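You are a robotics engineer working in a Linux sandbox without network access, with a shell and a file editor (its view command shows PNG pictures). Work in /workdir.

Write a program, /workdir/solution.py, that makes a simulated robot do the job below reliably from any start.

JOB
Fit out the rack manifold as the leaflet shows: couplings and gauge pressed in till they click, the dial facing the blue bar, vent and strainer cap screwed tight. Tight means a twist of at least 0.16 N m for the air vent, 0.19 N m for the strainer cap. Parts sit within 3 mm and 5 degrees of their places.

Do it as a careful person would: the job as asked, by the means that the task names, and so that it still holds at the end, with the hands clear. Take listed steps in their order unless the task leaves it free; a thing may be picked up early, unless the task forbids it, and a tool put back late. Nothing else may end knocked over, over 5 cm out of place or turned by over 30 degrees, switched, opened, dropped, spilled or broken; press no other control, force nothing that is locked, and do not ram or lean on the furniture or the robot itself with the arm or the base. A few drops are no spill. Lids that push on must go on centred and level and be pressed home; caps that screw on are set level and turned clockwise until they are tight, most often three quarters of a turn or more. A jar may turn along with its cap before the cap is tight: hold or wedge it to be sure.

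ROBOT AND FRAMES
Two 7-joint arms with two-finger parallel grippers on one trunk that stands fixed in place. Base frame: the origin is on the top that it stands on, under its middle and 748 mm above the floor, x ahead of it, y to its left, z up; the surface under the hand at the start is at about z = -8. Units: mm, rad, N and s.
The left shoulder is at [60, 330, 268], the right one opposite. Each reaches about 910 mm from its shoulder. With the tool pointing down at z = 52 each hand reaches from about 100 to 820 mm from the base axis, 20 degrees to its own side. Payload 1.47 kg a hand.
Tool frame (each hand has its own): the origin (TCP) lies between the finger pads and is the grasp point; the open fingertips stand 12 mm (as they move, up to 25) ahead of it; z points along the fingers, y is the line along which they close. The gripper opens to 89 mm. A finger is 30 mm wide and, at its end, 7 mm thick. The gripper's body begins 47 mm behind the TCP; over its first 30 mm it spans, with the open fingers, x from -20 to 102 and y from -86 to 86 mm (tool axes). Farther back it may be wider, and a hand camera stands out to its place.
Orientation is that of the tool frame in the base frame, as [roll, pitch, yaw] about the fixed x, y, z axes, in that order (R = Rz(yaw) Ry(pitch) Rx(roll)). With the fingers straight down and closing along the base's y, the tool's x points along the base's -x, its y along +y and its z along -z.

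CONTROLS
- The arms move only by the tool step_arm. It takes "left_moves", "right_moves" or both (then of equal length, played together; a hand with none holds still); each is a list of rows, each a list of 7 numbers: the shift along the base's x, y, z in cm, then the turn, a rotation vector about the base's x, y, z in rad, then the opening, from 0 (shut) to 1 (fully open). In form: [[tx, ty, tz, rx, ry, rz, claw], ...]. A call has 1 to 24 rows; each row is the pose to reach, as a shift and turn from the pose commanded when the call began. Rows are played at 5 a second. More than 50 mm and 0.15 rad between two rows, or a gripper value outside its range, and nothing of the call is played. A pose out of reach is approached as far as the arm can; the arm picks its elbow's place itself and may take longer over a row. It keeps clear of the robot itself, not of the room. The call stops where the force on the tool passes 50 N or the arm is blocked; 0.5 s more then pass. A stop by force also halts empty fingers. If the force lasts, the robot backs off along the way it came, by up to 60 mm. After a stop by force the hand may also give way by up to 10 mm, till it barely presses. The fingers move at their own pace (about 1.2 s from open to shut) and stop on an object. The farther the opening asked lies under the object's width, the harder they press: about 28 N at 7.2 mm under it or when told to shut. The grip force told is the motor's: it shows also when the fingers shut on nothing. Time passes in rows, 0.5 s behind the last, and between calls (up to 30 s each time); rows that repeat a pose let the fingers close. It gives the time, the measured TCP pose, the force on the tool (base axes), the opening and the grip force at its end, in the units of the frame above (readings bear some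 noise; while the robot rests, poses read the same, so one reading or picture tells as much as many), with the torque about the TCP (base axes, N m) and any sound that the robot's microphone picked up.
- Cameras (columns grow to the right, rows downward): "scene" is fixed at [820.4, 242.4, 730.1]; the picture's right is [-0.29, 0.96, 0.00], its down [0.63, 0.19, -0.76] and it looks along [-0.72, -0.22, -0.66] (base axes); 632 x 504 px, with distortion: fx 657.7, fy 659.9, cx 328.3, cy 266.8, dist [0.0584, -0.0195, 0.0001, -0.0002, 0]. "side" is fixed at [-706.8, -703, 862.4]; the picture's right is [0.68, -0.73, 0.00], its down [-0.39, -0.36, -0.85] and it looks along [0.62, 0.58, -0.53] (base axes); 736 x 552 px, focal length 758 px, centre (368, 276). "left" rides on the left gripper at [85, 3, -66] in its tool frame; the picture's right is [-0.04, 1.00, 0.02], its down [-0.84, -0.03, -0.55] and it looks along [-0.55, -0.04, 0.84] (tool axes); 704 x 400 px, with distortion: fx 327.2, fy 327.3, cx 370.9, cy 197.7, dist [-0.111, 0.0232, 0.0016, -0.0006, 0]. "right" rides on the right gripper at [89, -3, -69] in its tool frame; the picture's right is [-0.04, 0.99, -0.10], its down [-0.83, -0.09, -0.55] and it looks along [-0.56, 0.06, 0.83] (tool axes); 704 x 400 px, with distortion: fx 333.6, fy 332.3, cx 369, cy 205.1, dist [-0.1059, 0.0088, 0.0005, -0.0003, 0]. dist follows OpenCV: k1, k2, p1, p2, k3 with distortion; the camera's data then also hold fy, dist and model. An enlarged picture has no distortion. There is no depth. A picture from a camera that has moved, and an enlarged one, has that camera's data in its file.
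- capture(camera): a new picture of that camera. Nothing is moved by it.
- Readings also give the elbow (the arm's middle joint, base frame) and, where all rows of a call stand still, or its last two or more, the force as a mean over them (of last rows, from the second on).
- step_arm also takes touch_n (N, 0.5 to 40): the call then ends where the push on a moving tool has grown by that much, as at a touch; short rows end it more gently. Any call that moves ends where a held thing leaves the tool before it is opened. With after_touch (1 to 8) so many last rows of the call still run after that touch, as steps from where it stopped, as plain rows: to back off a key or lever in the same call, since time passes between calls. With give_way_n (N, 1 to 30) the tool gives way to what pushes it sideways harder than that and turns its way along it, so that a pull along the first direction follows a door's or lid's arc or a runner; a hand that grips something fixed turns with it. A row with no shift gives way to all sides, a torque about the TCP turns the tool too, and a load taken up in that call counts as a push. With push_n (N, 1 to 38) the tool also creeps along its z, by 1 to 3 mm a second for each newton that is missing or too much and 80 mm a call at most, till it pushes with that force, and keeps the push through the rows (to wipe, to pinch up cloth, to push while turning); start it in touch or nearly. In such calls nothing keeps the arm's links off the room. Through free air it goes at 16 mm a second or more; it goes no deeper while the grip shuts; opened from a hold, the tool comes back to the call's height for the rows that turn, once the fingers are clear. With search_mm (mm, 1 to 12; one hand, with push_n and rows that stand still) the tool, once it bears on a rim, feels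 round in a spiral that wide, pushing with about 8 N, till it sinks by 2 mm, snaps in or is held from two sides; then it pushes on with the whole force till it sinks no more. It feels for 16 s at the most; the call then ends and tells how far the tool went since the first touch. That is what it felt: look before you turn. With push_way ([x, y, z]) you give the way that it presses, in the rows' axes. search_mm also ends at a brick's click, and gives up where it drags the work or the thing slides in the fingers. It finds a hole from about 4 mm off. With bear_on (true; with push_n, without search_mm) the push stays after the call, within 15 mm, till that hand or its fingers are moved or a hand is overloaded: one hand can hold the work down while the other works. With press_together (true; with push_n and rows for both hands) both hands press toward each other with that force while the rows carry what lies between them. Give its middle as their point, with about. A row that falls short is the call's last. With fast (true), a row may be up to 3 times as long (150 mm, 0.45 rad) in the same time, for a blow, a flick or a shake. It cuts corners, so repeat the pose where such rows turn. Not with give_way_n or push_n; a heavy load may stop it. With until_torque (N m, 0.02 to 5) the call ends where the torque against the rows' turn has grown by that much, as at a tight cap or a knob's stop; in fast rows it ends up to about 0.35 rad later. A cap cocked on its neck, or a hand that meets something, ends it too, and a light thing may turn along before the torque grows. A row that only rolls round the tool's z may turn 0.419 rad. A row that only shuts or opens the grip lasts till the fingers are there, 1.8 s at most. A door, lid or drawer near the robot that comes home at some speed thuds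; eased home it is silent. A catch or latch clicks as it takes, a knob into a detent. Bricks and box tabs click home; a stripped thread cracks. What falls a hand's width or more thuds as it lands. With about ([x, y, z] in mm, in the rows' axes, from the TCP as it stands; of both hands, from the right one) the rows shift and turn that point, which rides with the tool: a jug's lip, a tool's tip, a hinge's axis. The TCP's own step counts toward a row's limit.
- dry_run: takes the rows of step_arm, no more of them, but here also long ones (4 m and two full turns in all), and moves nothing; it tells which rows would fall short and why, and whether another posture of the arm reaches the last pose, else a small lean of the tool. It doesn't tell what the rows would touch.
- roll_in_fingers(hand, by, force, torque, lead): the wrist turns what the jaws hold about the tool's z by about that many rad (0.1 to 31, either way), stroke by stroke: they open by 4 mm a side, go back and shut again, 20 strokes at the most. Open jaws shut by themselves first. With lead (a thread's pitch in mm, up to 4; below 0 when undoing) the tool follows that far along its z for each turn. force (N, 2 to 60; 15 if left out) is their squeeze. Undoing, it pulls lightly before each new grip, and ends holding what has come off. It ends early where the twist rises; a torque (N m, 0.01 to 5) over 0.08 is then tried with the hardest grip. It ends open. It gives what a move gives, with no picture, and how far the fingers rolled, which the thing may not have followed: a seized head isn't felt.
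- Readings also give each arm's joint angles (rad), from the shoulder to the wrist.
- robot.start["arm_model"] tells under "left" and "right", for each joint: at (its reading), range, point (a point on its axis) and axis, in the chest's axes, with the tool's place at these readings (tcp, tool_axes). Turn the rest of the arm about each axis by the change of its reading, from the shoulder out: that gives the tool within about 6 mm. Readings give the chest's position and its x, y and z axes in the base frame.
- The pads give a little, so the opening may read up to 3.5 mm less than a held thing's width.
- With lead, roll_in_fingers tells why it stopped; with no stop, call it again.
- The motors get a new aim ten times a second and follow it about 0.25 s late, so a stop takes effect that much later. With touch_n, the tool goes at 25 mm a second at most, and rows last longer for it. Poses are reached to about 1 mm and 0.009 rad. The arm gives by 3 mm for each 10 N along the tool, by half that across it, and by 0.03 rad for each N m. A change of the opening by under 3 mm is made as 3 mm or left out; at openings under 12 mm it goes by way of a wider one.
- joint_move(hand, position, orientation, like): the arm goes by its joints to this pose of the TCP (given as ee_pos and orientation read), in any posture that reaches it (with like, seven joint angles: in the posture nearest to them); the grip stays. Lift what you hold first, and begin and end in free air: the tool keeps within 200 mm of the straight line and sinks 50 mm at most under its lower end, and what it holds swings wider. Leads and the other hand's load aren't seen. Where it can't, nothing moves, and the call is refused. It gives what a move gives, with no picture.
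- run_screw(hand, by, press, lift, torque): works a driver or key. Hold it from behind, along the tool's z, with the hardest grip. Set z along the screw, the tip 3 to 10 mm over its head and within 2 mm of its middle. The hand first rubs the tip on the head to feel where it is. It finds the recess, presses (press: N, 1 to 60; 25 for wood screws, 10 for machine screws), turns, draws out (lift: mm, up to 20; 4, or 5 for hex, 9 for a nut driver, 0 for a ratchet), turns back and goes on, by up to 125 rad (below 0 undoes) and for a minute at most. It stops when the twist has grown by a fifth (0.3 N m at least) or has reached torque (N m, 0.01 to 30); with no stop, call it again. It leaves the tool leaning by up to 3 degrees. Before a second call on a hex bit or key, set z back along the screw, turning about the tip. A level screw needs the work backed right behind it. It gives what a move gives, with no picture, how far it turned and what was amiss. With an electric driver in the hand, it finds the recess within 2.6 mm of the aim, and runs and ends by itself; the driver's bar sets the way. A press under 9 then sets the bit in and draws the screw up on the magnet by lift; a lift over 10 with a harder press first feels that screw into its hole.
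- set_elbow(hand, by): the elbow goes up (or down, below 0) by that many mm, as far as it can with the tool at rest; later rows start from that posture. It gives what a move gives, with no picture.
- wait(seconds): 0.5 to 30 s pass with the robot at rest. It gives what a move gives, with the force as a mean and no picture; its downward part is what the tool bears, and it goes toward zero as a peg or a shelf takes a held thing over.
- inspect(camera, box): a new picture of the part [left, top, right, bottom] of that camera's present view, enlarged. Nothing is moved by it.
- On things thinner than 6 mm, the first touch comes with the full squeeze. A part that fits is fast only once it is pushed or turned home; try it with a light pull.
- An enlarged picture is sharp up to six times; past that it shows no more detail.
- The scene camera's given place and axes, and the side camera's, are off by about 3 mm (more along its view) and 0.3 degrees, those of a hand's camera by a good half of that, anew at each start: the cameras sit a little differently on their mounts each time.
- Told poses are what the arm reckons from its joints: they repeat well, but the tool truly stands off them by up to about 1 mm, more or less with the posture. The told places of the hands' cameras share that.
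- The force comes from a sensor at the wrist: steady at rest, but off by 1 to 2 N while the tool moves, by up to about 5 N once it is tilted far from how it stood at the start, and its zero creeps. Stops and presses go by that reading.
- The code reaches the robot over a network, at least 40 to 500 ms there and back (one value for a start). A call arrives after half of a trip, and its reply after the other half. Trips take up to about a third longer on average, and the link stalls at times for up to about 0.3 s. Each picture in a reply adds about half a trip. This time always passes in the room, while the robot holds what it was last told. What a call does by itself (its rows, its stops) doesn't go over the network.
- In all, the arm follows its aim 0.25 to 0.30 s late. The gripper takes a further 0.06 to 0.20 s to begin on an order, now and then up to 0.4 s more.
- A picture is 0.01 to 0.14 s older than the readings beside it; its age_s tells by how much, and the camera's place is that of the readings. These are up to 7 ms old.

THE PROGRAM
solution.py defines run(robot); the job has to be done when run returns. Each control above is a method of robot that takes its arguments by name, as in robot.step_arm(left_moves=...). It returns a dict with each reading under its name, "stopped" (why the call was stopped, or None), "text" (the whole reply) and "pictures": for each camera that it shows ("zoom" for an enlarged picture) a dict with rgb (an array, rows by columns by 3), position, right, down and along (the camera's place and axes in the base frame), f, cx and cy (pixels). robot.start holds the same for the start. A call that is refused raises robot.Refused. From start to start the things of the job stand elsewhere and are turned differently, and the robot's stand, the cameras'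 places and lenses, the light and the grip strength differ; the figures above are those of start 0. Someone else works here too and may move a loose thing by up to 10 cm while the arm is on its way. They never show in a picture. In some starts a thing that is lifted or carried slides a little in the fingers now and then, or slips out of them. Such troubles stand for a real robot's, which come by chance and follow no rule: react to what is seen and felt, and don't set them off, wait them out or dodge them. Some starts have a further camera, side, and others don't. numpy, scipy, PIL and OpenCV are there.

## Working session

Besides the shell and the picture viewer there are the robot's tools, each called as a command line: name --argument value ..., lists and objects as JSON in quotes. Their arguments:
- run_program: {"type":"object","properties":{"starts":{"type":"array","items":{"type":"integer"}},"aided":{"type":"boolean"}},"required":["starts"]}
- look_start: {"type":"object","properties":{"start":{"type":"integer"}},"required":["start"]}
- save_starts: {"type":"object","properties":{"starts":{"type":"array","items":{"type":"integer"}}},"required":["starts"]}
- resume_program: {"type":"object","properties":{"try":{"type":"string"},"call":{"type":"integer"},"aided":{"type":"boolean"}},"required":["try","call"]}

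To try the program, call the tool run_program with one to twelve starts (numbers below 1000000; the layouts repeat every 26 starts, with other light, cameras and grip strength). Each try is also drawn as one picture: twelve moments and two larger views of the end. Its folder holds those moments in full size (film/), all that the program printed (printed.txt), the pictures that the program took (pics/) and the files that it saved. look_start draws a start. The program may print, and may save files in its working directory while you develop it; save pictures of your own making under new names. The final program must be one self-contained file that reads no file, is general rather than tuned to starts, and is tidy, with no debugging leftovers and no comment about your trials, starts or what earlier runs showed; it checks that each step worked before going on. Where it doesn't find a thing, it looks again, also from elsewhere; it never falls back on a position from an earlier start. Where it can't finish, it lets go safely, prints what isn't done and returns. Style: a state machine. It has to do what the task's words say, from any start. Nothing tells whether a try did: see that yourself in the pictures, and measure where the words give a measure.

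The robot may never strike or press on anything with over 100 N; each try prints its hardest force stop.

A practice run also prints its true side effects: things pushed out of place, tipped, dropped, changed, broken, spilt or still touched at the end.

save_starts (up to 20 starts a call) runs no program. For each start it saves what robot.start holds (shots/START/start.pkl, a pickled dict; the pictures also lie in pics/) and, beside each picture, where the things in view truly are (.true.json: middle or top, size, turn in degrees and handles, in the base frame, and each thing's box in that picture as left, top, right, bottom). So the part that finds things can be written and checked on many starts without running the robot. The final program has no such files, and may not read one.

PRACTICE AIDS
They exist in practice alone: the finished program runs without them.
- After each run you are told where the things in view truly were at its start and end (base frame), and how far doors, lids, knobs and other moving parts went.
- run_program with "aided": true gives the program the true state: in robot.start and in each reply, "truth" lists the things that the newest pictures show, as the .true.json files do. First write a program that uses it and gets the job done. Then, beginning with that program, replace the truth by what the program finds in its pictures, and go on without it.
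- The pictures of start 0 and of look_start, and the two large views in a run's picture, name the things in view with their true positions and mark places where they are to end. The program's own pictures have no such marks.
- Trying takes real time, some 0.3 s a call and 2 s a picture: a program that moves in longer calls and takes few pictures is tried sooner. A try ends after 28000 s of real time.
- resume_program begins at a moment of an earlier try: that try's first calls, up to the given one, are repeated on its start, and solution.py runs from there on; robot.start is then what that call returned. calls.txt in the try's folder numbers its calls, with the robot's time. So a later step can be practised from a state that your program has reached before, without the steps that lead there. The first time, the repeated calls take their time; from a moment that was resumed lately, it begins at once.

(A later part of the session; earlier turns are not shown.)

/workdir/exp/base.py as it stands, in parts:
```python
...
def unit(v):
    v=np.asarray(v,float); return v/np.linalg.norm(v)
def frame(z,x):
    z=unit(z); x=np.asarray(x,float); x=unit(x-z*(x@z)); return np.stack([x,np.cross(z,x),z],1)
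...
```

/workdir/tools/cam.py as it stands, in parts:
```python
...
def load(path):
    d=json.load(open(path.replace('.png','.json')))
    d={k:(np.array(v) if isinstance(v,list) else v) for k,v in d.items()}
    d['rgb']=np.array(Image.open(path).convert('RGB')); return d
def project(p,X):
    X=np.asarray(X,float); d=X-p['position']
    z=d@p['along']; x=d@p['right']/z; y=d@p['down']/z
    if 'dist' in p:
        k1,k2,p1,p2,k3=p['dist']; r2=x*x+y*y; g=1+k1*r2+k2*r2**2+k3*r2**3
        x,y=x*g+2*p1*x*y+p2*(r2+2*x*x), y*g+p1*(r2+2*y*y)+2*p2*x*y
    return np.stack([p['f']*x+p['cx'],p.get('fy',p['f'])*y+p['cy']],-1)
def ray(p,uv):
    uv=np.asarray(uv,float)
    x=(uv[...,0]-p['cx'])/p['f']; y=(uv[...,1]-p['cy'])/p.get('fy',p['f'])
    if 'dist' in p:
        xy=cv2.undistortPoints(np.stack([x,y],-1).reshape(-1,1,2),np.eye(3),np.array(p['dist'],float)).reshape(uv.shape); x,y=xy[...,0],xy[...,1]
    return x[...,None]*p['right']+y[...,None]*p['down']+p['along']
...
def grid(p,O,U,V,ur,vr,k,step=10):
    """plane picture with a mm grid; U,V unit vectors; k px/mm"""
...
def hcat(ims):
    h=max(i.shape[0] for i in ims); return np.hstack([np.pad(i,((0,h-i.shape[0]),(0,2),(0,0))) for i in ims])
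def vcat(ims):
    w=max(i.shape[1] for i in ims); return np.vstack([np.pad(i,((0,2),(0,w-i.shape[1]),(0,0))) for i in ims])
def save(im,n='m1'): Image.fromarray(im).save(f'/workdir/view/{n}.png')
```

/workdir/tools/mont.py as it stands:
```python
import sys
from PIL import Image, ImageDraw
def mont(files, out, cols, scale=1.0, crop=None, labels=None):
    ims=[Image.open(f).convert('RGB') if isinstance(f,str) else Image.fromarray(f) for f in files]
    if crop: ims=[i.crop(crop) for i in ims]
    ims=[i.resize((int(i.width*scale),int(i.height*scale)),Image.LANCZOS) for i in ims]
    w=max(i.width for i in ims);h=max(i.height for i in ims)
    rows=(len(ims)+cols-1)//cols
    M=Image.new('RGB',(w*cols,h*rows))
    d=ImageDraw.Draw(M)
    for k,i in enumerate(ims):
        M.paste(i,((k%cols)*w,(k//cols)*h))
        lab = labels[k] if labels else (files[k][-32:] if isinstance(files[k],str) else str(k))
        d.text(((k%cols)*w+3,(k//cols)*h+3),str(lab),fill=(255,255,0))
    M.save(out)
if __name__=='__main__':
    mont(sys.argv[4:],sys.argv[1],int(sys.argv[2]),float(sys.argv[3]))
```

View /workdir/view/m1.png

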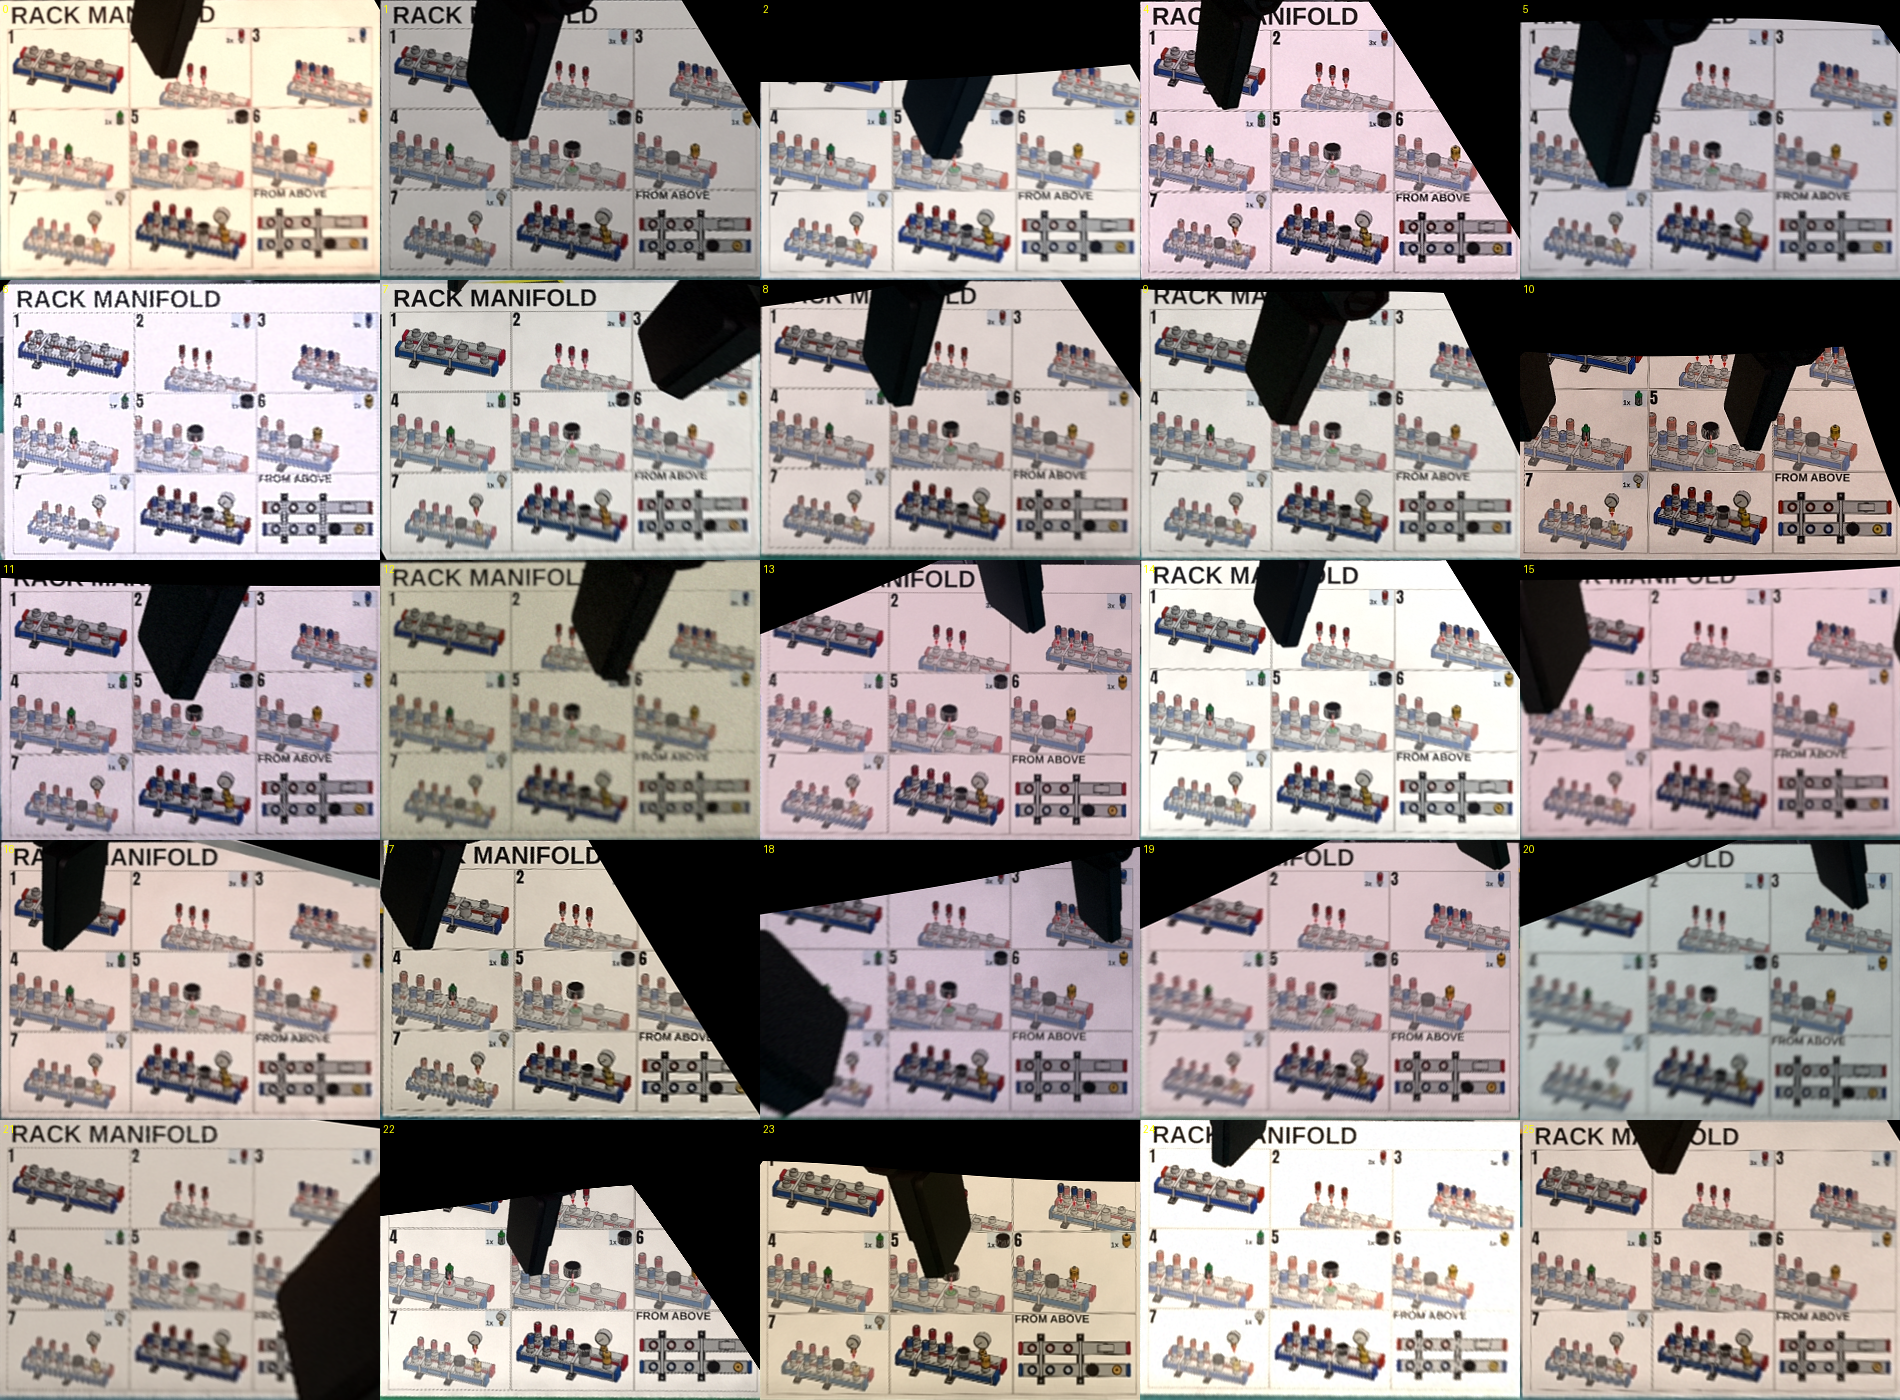

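```bash
cd /workdir && rm view/*; python3 - <<'E'
import sys; sys.path[:0]=['tools','exp']
from cam import *; from base import *
P=np.array([330.3,230.3,290]); S=np.array([820.4,242.4,730.1]); v=unit(S-P)
R=frame([0,0,-1]-v*(-v[2]),-v)
L=lambda i:load(f'runs/005_start0/pics/{i:03d}_zoom.png')
a=[grid(L(i),P,R[:,1],R[:,2],(-10,95),(-90,35),3.6) for i in (3,6,8,10)]
z=R[:,2]; x=np.cross(v,z)
b=[grid(L(14),P+v*3,x,z,(-30,30),(-40,35),6,5),grid(L(17),P+v*47,x,z,(-30,30),(-40,35),6,5),grid(L(15),P,x,z,(-100,140),(-260,40),1.7,20),grid(L(11),P,R[:,1],z,(-120,120),(-280,40),1.6,20)]
save(vcat([hcat(a),hcat(b)]))
E
```

```text
(no output)
```

View /workdir/view/m1.png

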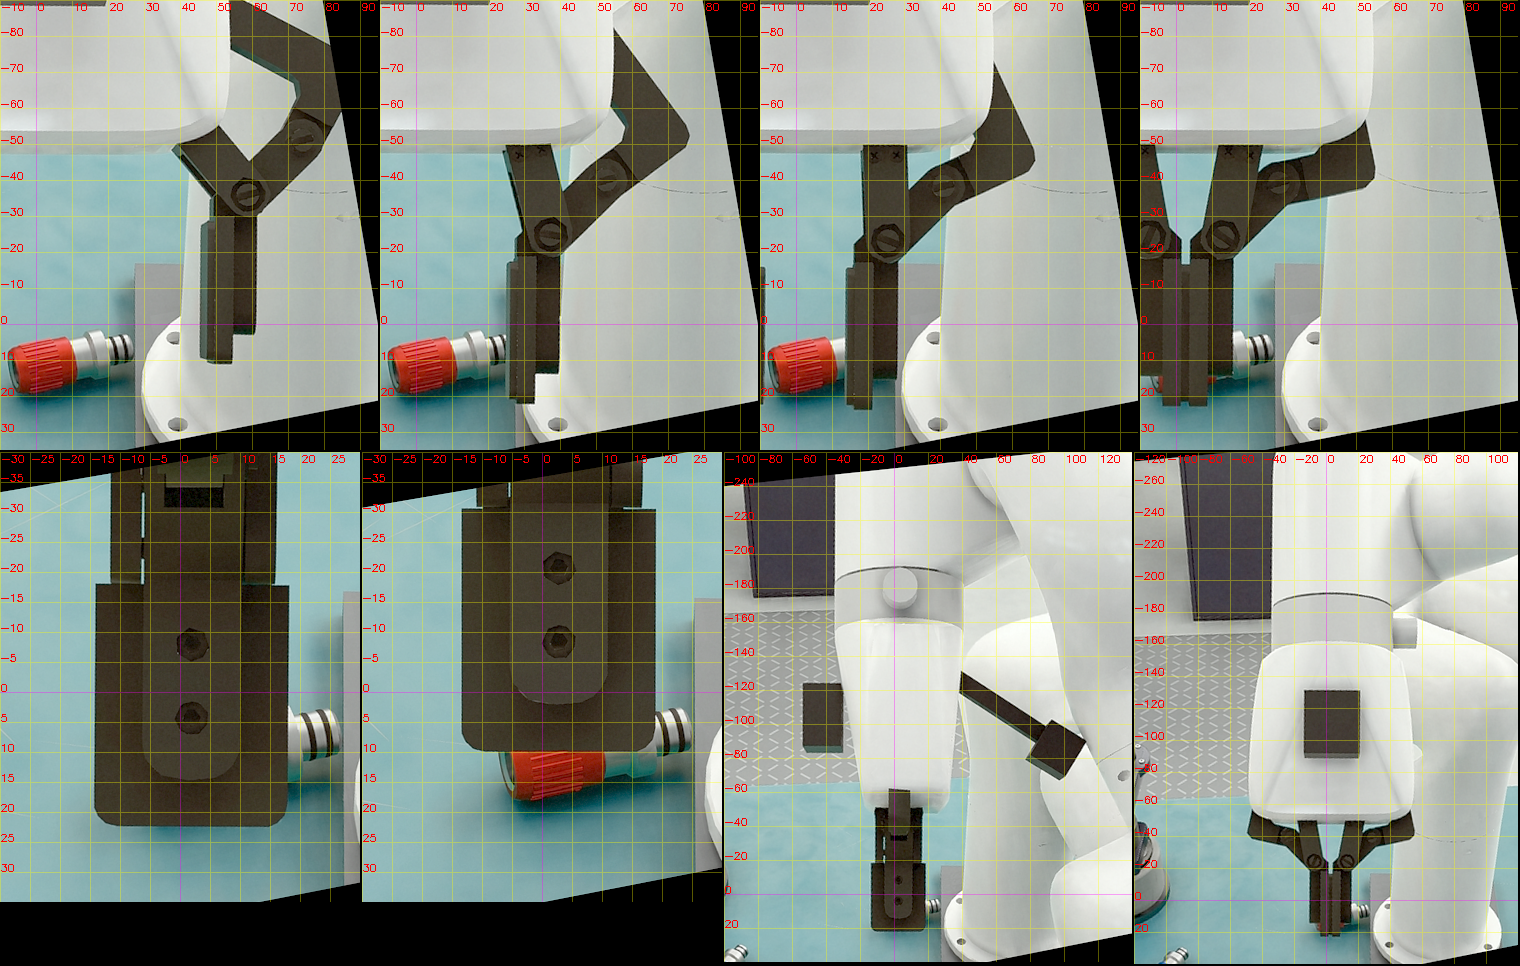

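```bash
cd /workdir && p=runs/005_start0/pics; python3 tools/mont.py view/m1.png 2 1 $p/021_right.png $p/025_right.png $p/022_zoom.png $p/023_zoom.png $p/026_zoom.png $p/032_zoom.png
```

```text
(no output)
```

View /workdir/view/m1.png

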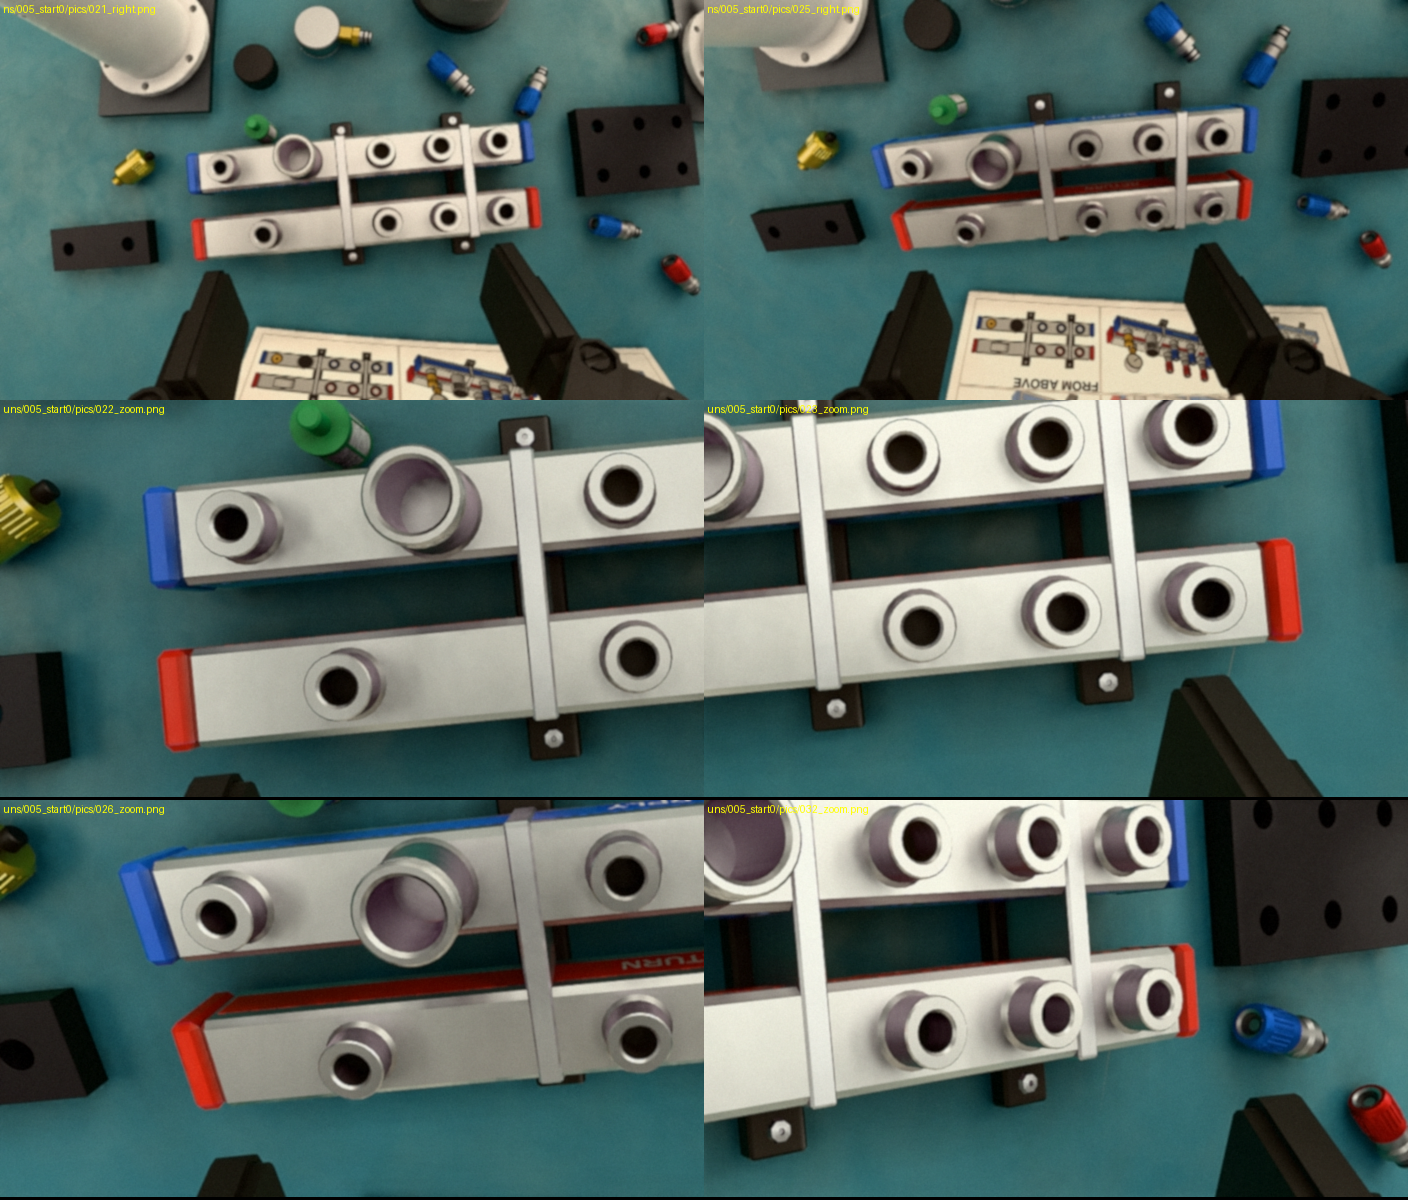

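```bash
cd /workdir && cat > tools/meas1.py <<'E'
import sys; sys.path[:0]=['tools','exp']
from cam import *; from base import *
import glob
from scipy.ndimage import map_coordinates
L=lambda i:load(glob.glob(f'runs/005_start0/pics/{i:03d}_*.png')[0])
def tri(rs):
    A=sum(np.eye(3)-np.outer(d,d) for o,d in rs); b=sum((np.eye(3)-np.outer(d,d))@o for o,d in rs); X=np.linalg.solve(A,b)
    return X,[round(float(np.linalg.norm(np.cross(X-o,d))),2) for o,d in rs]
a,b=L(21),L(25)
pts={'b1':((499,141),(1220-704,137)),'b2':((441,146),(1154-704,143)),'b3':((381,151),(1086-704,149)),'v':((219,167),(909-704,167)),'r1':((507,211),(1215-704,210)),'r2':((448,217),(1155-704,216)),'r3':((388,223),(1093-704,221)),'g':((262,234),(967-704,233))}
def circ(p,X,r):
    g=p['rgb'].astype(float).mean(2); X=X.copy()
    for it in range(3):
        th=np.linspace(0,2*np.pi,48,endpoint=False); rr=np.linspace(r*.4,r*1.6,60)
        P=X+np.stack([np.cos(th),np.sin(th),0*th],1)[:,None]*rr[None,:,None]; uv=project(p,P)-.5
        if uv.min()<0 or uv[...,0].max()>g.shape[1]-1 or uv[...,1].max()>g.shape[0]-1: return None
        v=map_coordinates(g,[uv[...,1],uv[...,0]],order=1); k=np.argmax(cv2.GaussianBlur(np.gradient(v,axis=1),(9,1),2),1)
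        E=P[np.arange(48),k][:,:2]; s=np.linalg.lstsq(np.c_[2*E,np.ones(48)],(E**2).sum(1),rcond=None)[0]; X[:2]=s[:2]; R=np.sqrt(s[2]+s[:2]@s[:2])
    return X,R
out={}
views=[L(i) for i in (22,23,26,27,31,32,35,36)]
for k,(u,v) in pts.items():
    X,_=tri([(a['position'],unit(ray(a,u))),(b['position'],unit(ray(b,v)))])
    for it in range(2):
        cs=[(p,circ(p,X,6)) for p in views]; cs=[(p,c) for p,c in cs if c]
        X,e=tri([(p['position'],unit(c[0]-p['position'])) for p,c in cs])
    out[k]=X; print(k,X.round(2),e,[round(float(c[1]),2) for p,c in cs])
U=unit(np.r_[(out['g']-out['r1']+out['v']-out['b1'])[:2],0]); V=np.cross([0,0,1],U); O=(out['r3']+out['b3'])/2
print(O,np.degrees(np.arctan2(U[1],U[0])))
for k in out: print(k,((out[k]-O)@np.stack([U,V],1)).round(2))
Z=np.array([0,0,1.]); O0=O*[1,1,0]
s=load('runs/003_start0/pics/006_zoom.png')
save(vcat([grid(a,O0+Z*(O[2]-13),U,-V,(-140,170),(-80,80),4.5),hcat([grid(a,O0+Z*8,U,-V,(-340,-170),(-80,80),3),grid(a,O0+Z*8,U,-V,(190,350),(-80,80),3),grid(s,O0-V*27.5,U,-Z,(-20,170),(-110,20),3)])]))
E
python3 tools/meas1.py
```

```text
Traceback (most recent call last):
ValueError: not enough values to unpack (expected 2, got 0)

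During handling of the above exception, another exception occurred:

Traceback (most recent call last):
  File "/workdir/tools/meas1.py", line 26, in <module>
    X,e=tri([(p['position'],unit(c[0]-p['position'])) for p,c in cs])
        ~~~^^^^^^^^^^^^^^^^^^^^^^^^^^^^^^^^^^^^^^^^^^^^^^^^^^^^^^^^^^
  File "/workdir/tools/meas1.py", line 7, in tri
    A=sum(np.eye(3)-np.outer(d,d) for o,d in rs); b=sum((np.eye(3)-np.outer(d,d))@o for o,d in rs); X=np.linalg.solve(A,b)
                                                                                                      ~~~~~~~~~~~~~~~^^^^^
numpy.linalg.LinAlgError: 0-dimensional array given. Array must be at least two-dimensional
```

View /workdir/view/m1.png

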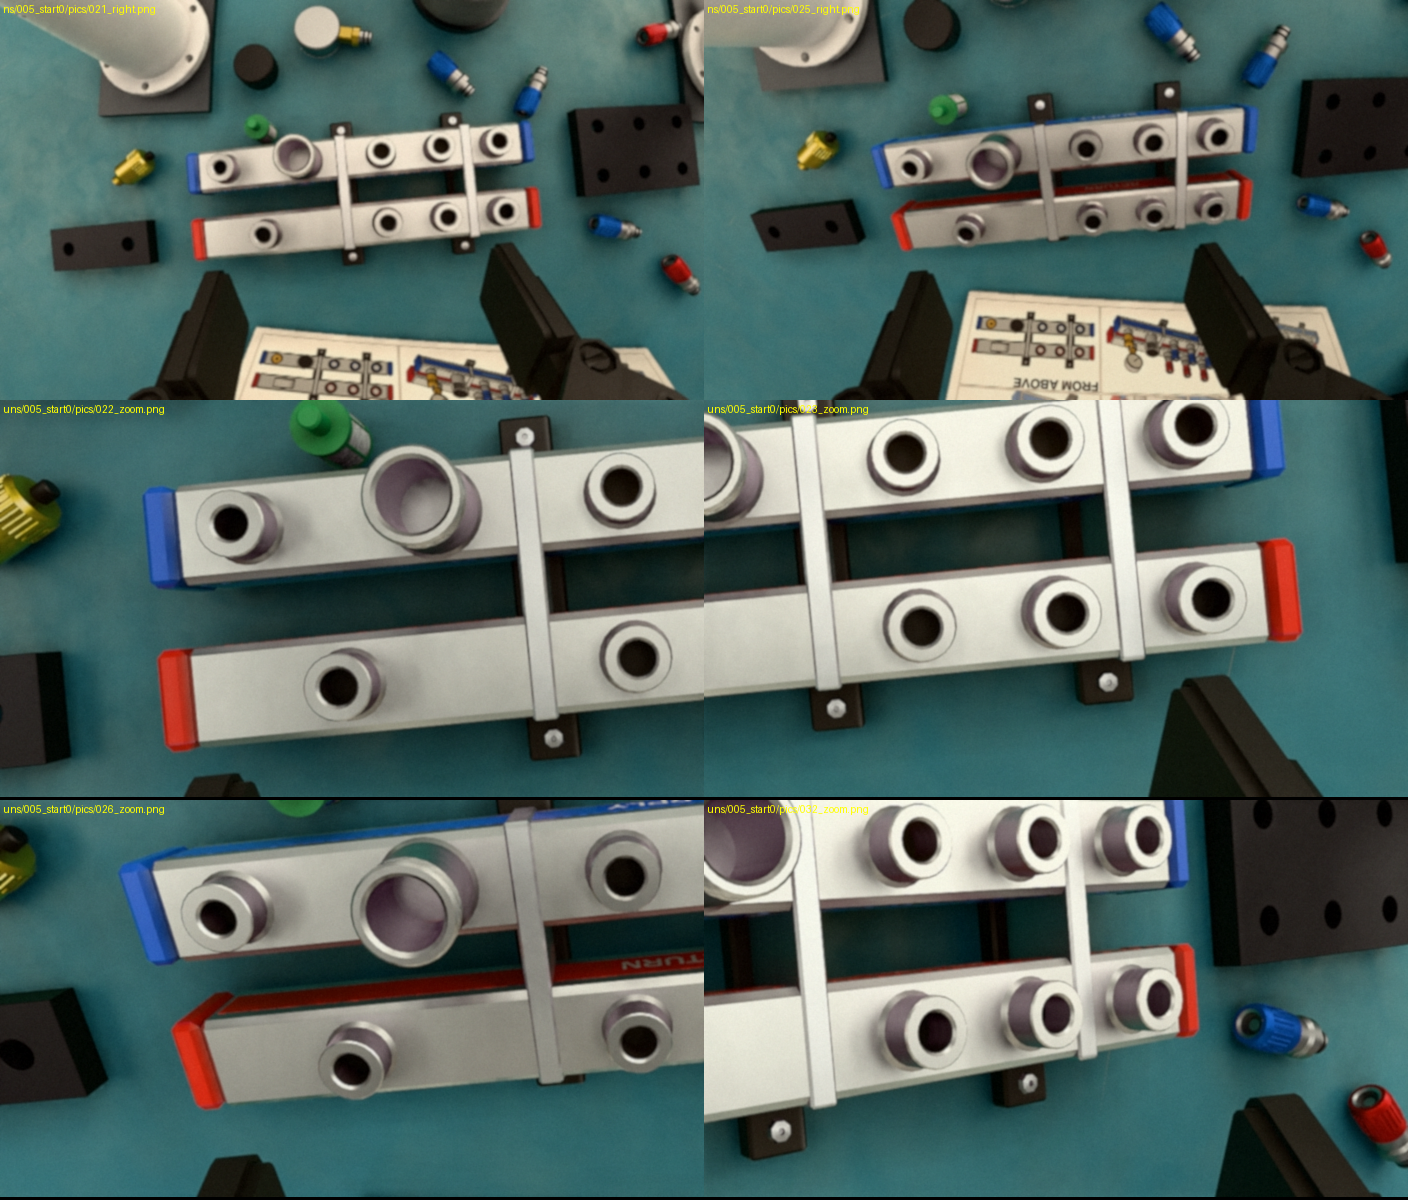

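```bash
cd /workdir && rm -f view/*; sed -i 's/^    for it in range(2):$/    print(X,_)\n    for it in range(2):/; s/        X,e=tri(\[(p/        if len({tuple(p["position"].round(-1)) for p,c in cs})<2: e=None; break\n        X,e=tri([(p/' tools/meas1.py && python3 tools/meas1.py
```

```text
[184.23571463  11.45414633  51.88959062] [0.26, 0.26]
b1 [184.24  11.45  51.89] None [6.78]
[189.33344036 -39.09514574  52.11703914] [0.14, 0.14]
b2 [189.16 -38.89  52.45] [0.04, 0.06, 0.06, 0.15] [7.3, 6.78, 6.93, 7.22]
[193.95641004 -89.99524694  52.30332889] [0.11, 0.11]
b3 [194.16 -89.41  52.25] [0.07, 0.12, 0.37, 0.24, 0.27, 0.18, 0.24, 0.37] [7.26, 7.33, 6.67, 6.74, 6.69, 6.83, 6.85, 6.83]
[ 206.78850114 -228.6524126    51.49661246] [0.23, 0.23]
v [ 207.44 -226.42   54.08] [0.27, 0.09, 0.29, 0.39] [6.08, 6.08, 6.77, 6.24]
[244.37019177  17.05720299  52.43414727] [0.43, 0.43]
r1 [244.75  16.73  52.94] [0.14, 0.29, 0.17, 0.4] [6.76, 6.54, 6.59, 6.9]
[249.38693549 -33.36261345  52.48024374] [0.18, 0.18]
r2 [249.49 -33.47  53.2 ] [0.22, 0.34, 0.09, 0.18, 0.39] [7.07, 6.57, 6.73, 6.75, 6.79]
[254.5430011  -83.76512414  50.39618566] [0.12, 0.12]
r3 [254.37 -83.31  51.51] [0.28, 0.05, 0.67, 0.7, 0.49, 0.45, 0.37, 0.33] [6.98, 7.16, 7.53, 7.49, 6.62, 6.68, 6.7, 6.74]
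[ 264.00303289 -189.17998778   53.18475505] [0.62, 0.62]
g [ 264.56 -188.67   52.95] [0.23, 0.44, 0.09, 0.41] [6.74, 7.18, 6.89, 6.73]
[224.26332837 -86.35858119  51.87674944] -84.45671714655579
b1 [-101.22  -30.39]
b2 [-50.64 -30.36]
b3 [  0.13 -30.26]
v [137.78 -30.27]
r1 [-100.63   30.35]
r2 [-50.2   30.22]
r3 [-0.13 30.26]
g [105.72  30.23]
```

View /workdir/view/m1.png

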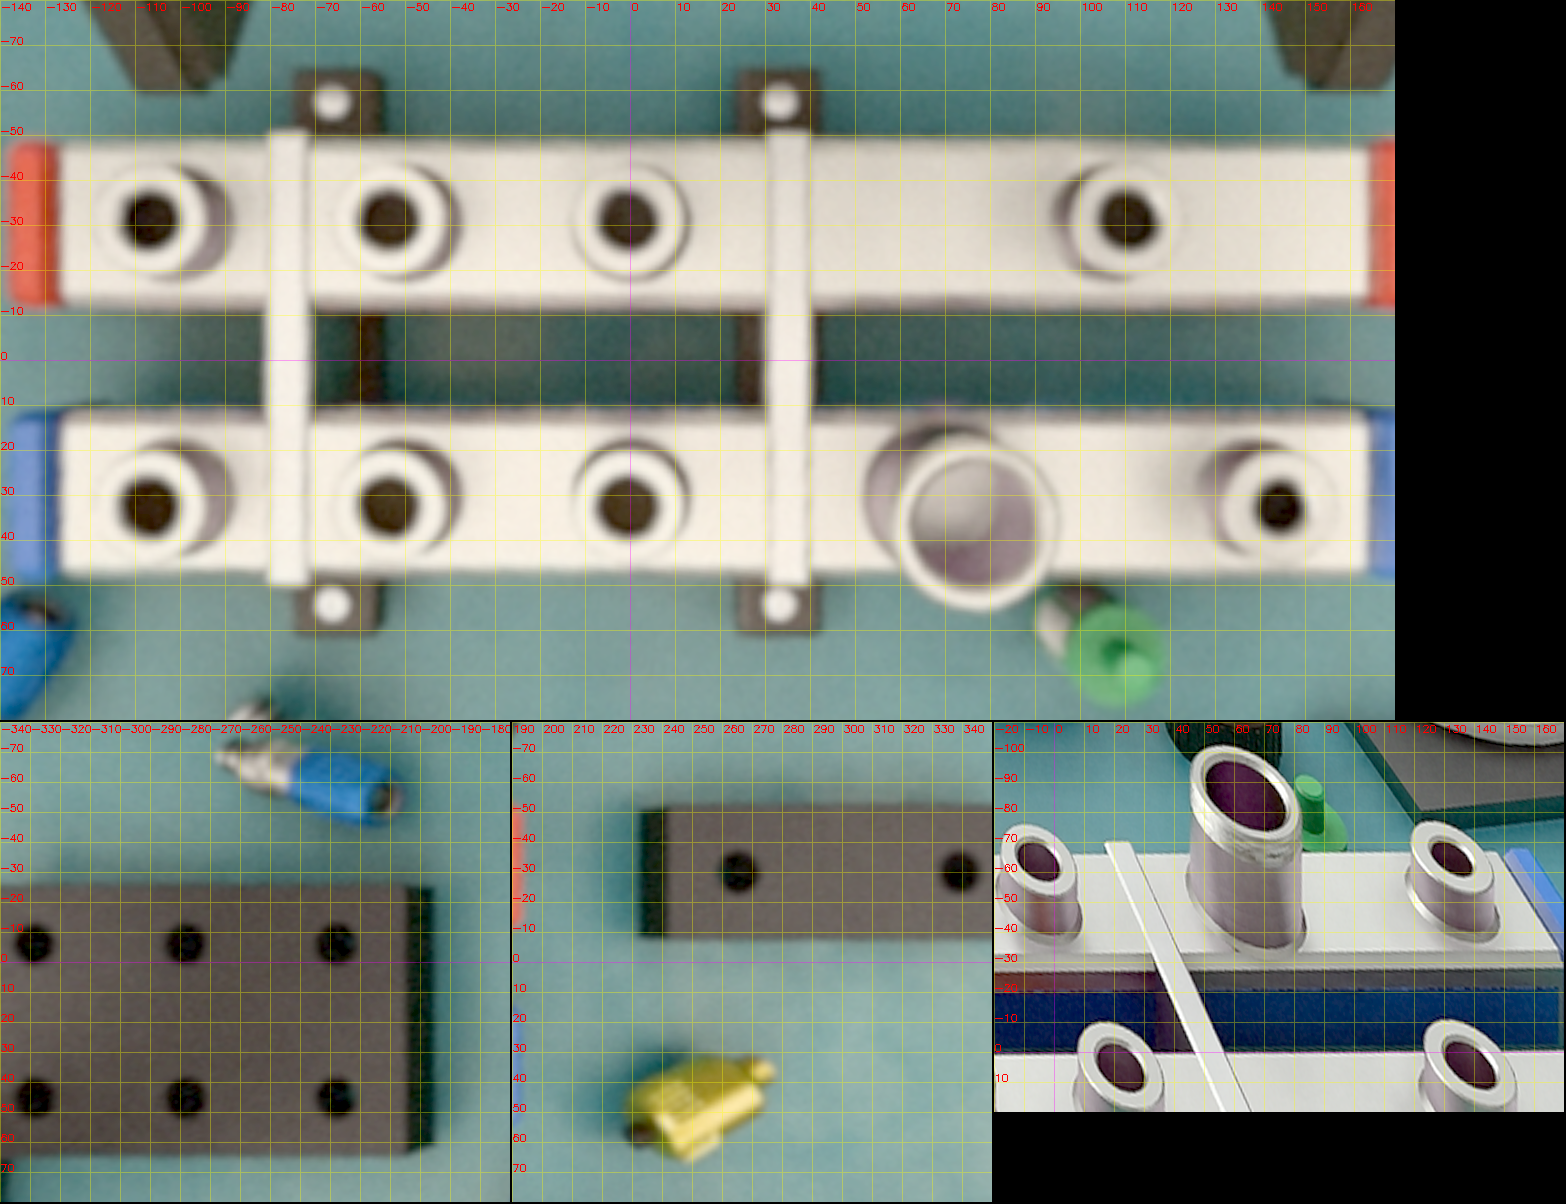

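```bash
cd /workdir && rm -f view/*; python3 - <<'E'
import sys; sys.path[:0]=['tools','exp']
from cam import *; from base import *
import glob
D={int(f.split('/')[1]):pickle.load(open(f,'rb')) for f in glob.glob('shots/*/start.pkl')}
c=[]
for i,d in D.items():
    for n in('scene','side'):
        p=d['pictures'][n]; uv=project(p,[[0,0,0],[0,0,350]]); H,W=p['rgb'].shape[:2]
        if (uv>0).all() and (uv[:,0]<W).all() and (uv[:,1]<H).all(): c.append((round(np.degrees(np.arctan2(p['position'][1],p['position'][0]))),i,n,round(np.linalg.norm(p['position'])/p['f'],1)))
print(sorted(c))
def pick(az,k): return sorted(c,key=lambda t:abs((t[0]-az+180)%360-180)+5*t[3])[:k]
X,Y,Z=np.eye(3)
a=[grid(D[i]['pictures'][n],[0,0,0],X,-Z,(-200,200),(-800,30),.8,50) for _,i,n,_ in pick(60,2)+pick(-125,1)+pick(125,1)]
b=[grid(D[i]['pictures'][n],[0,0,0],Y,-Z,(-120,120),(-800,30),.8,50) for _,i,n,_ in pick(0,1)+pick(180,1)]
save(hcat(a+b))
E
```

```text
[(-178, 26, 'scene', np.float64(2.9)), (-141, 78, 'side', np.float64(1.6)), (-136, 52, 'side', np.float64(1.7)), (-135, 0, 'side', np.float64(1.7)), (-123, 5, 'side', np.float64(3.2)), (-120, 53, 'side', np.float64(1.9)), (-115, 17, 'side', np.float64(4.0)), (-114, 14, 'side', np.float64(3.1)), (-103, 9, 'side', np.float64(1.7)), (-80, 10, 'side', np.float64(2.2)), (-76, 47, 'scene', np.float64(3.5)), (-74, 7, 'side', np.float64(2.5)), (-72, 47, 'side', np.float64(2.0)), (-63, 1, 'scene', np.float64(2.3)), (-60, 42, 'scene', np.float64(2.6)), (-56, 16, 'scene', np.float64(2.8)), (-55, 8, 'scene', np.float64(2.4)), (-44, 52, 'scene', np.float64(1.8)), (-40, 4, 'scene', np.float64(2.1)), (-37, 9, 'scene', np.float64(2.6)), (-37, 15, 'side', np.float64(2.2)), (-33, 2, 'scene', np.float64(2.5)), (-33, 17, 'scene', np.float64(2.6)), (-31, 27, 'scene',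 np.float64(2.6)), (-29, 3, 'scene', np.float64(2.6)), (-29, 33, 'scene', np.float64(2.3)), (-17, 78, 'scene', np.float64(1.8)), (-12, 53, 'scene', np.float64(2.2)), (-11, 26, 'side', np.float64(2.0)), (-10, 22, 'scene', np.float64(2.4)), (-7, 12, 'scene', np.float64(2.4)), (-6, 24, 'side', np.float64(1.9)), (-3, 21, 'side', np.float64(1.9)), (-2, 10, 'scene', np.float64(2.4)), (0, 11, 'scene', np.float64(2.8)), (0, 16, 'side', np.float64(1.9)), (2, 14, 'scene', np.float64(2.3)), (7, 39, 'scene', np.float64(2.4)), (9, 37, 'scene', np.float64(1.9)), (9, 46, 'side', np.float64(2.3)), (16, 0, 'scene', np.float64(1.7)), (21, 6, 'scene', np.float64(3.1)), (21, 32, 'side', np.float64(2.9)), (22, 5, 'scene', np.float64(2.1)), (26, 58, 'side', np.float64(2.8)), (29, 56, 'scene', np.float64(2.2)), (30, 23, 'scene', np.float64(2.2)), (32, 25, 'scene', np.float64(2.3)), (50, 20, 'scene', np.float64(2.5)), (50, 46, 'scene', np.float64(2.5)), (62, 13, 'side', np.float64(2.2)), (63, 13, 'scene', np.float64(3.1)), (63, 30, 'scene', np.float64(1.9)), (64, 65, 'side', np.float64(2.8)), (70, 18, 'scene', np.float64(3.0)), (70, 19, 'side', np.float64(3.5)), (77, 56, 'side', np.float64(1.3)), (79, 30, 'side', np.float64(1.6)), (105, 1, 'side', np.float64(1.7)), (110, 4, 'side', np.float64(1.3)), (115, 27, 'side', np.float64(1.5)), (118, 15, 'scene', np.float64(1.6)), (122, 3, 'side', np.float64(1.2)), (125, 11, 'side', np.float64(1.9)), (125, 12, 'side', np.float64(2.1)), (131, 23, 'side', np.float64(1.9)), (131, 25, 'side', np.float64(1.5)), (144, 24, 'scene', np.float64(1.9)), (145, 33, 'side', np.float64(1.3)), (145, 37, 'side', np.float64(1.3)), (162, 22, 'side', np.float64(1.9)), (164, 42, 'side', np.float64(2.6)), (176, 21, 'scene', np.float64(1.4))]
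```

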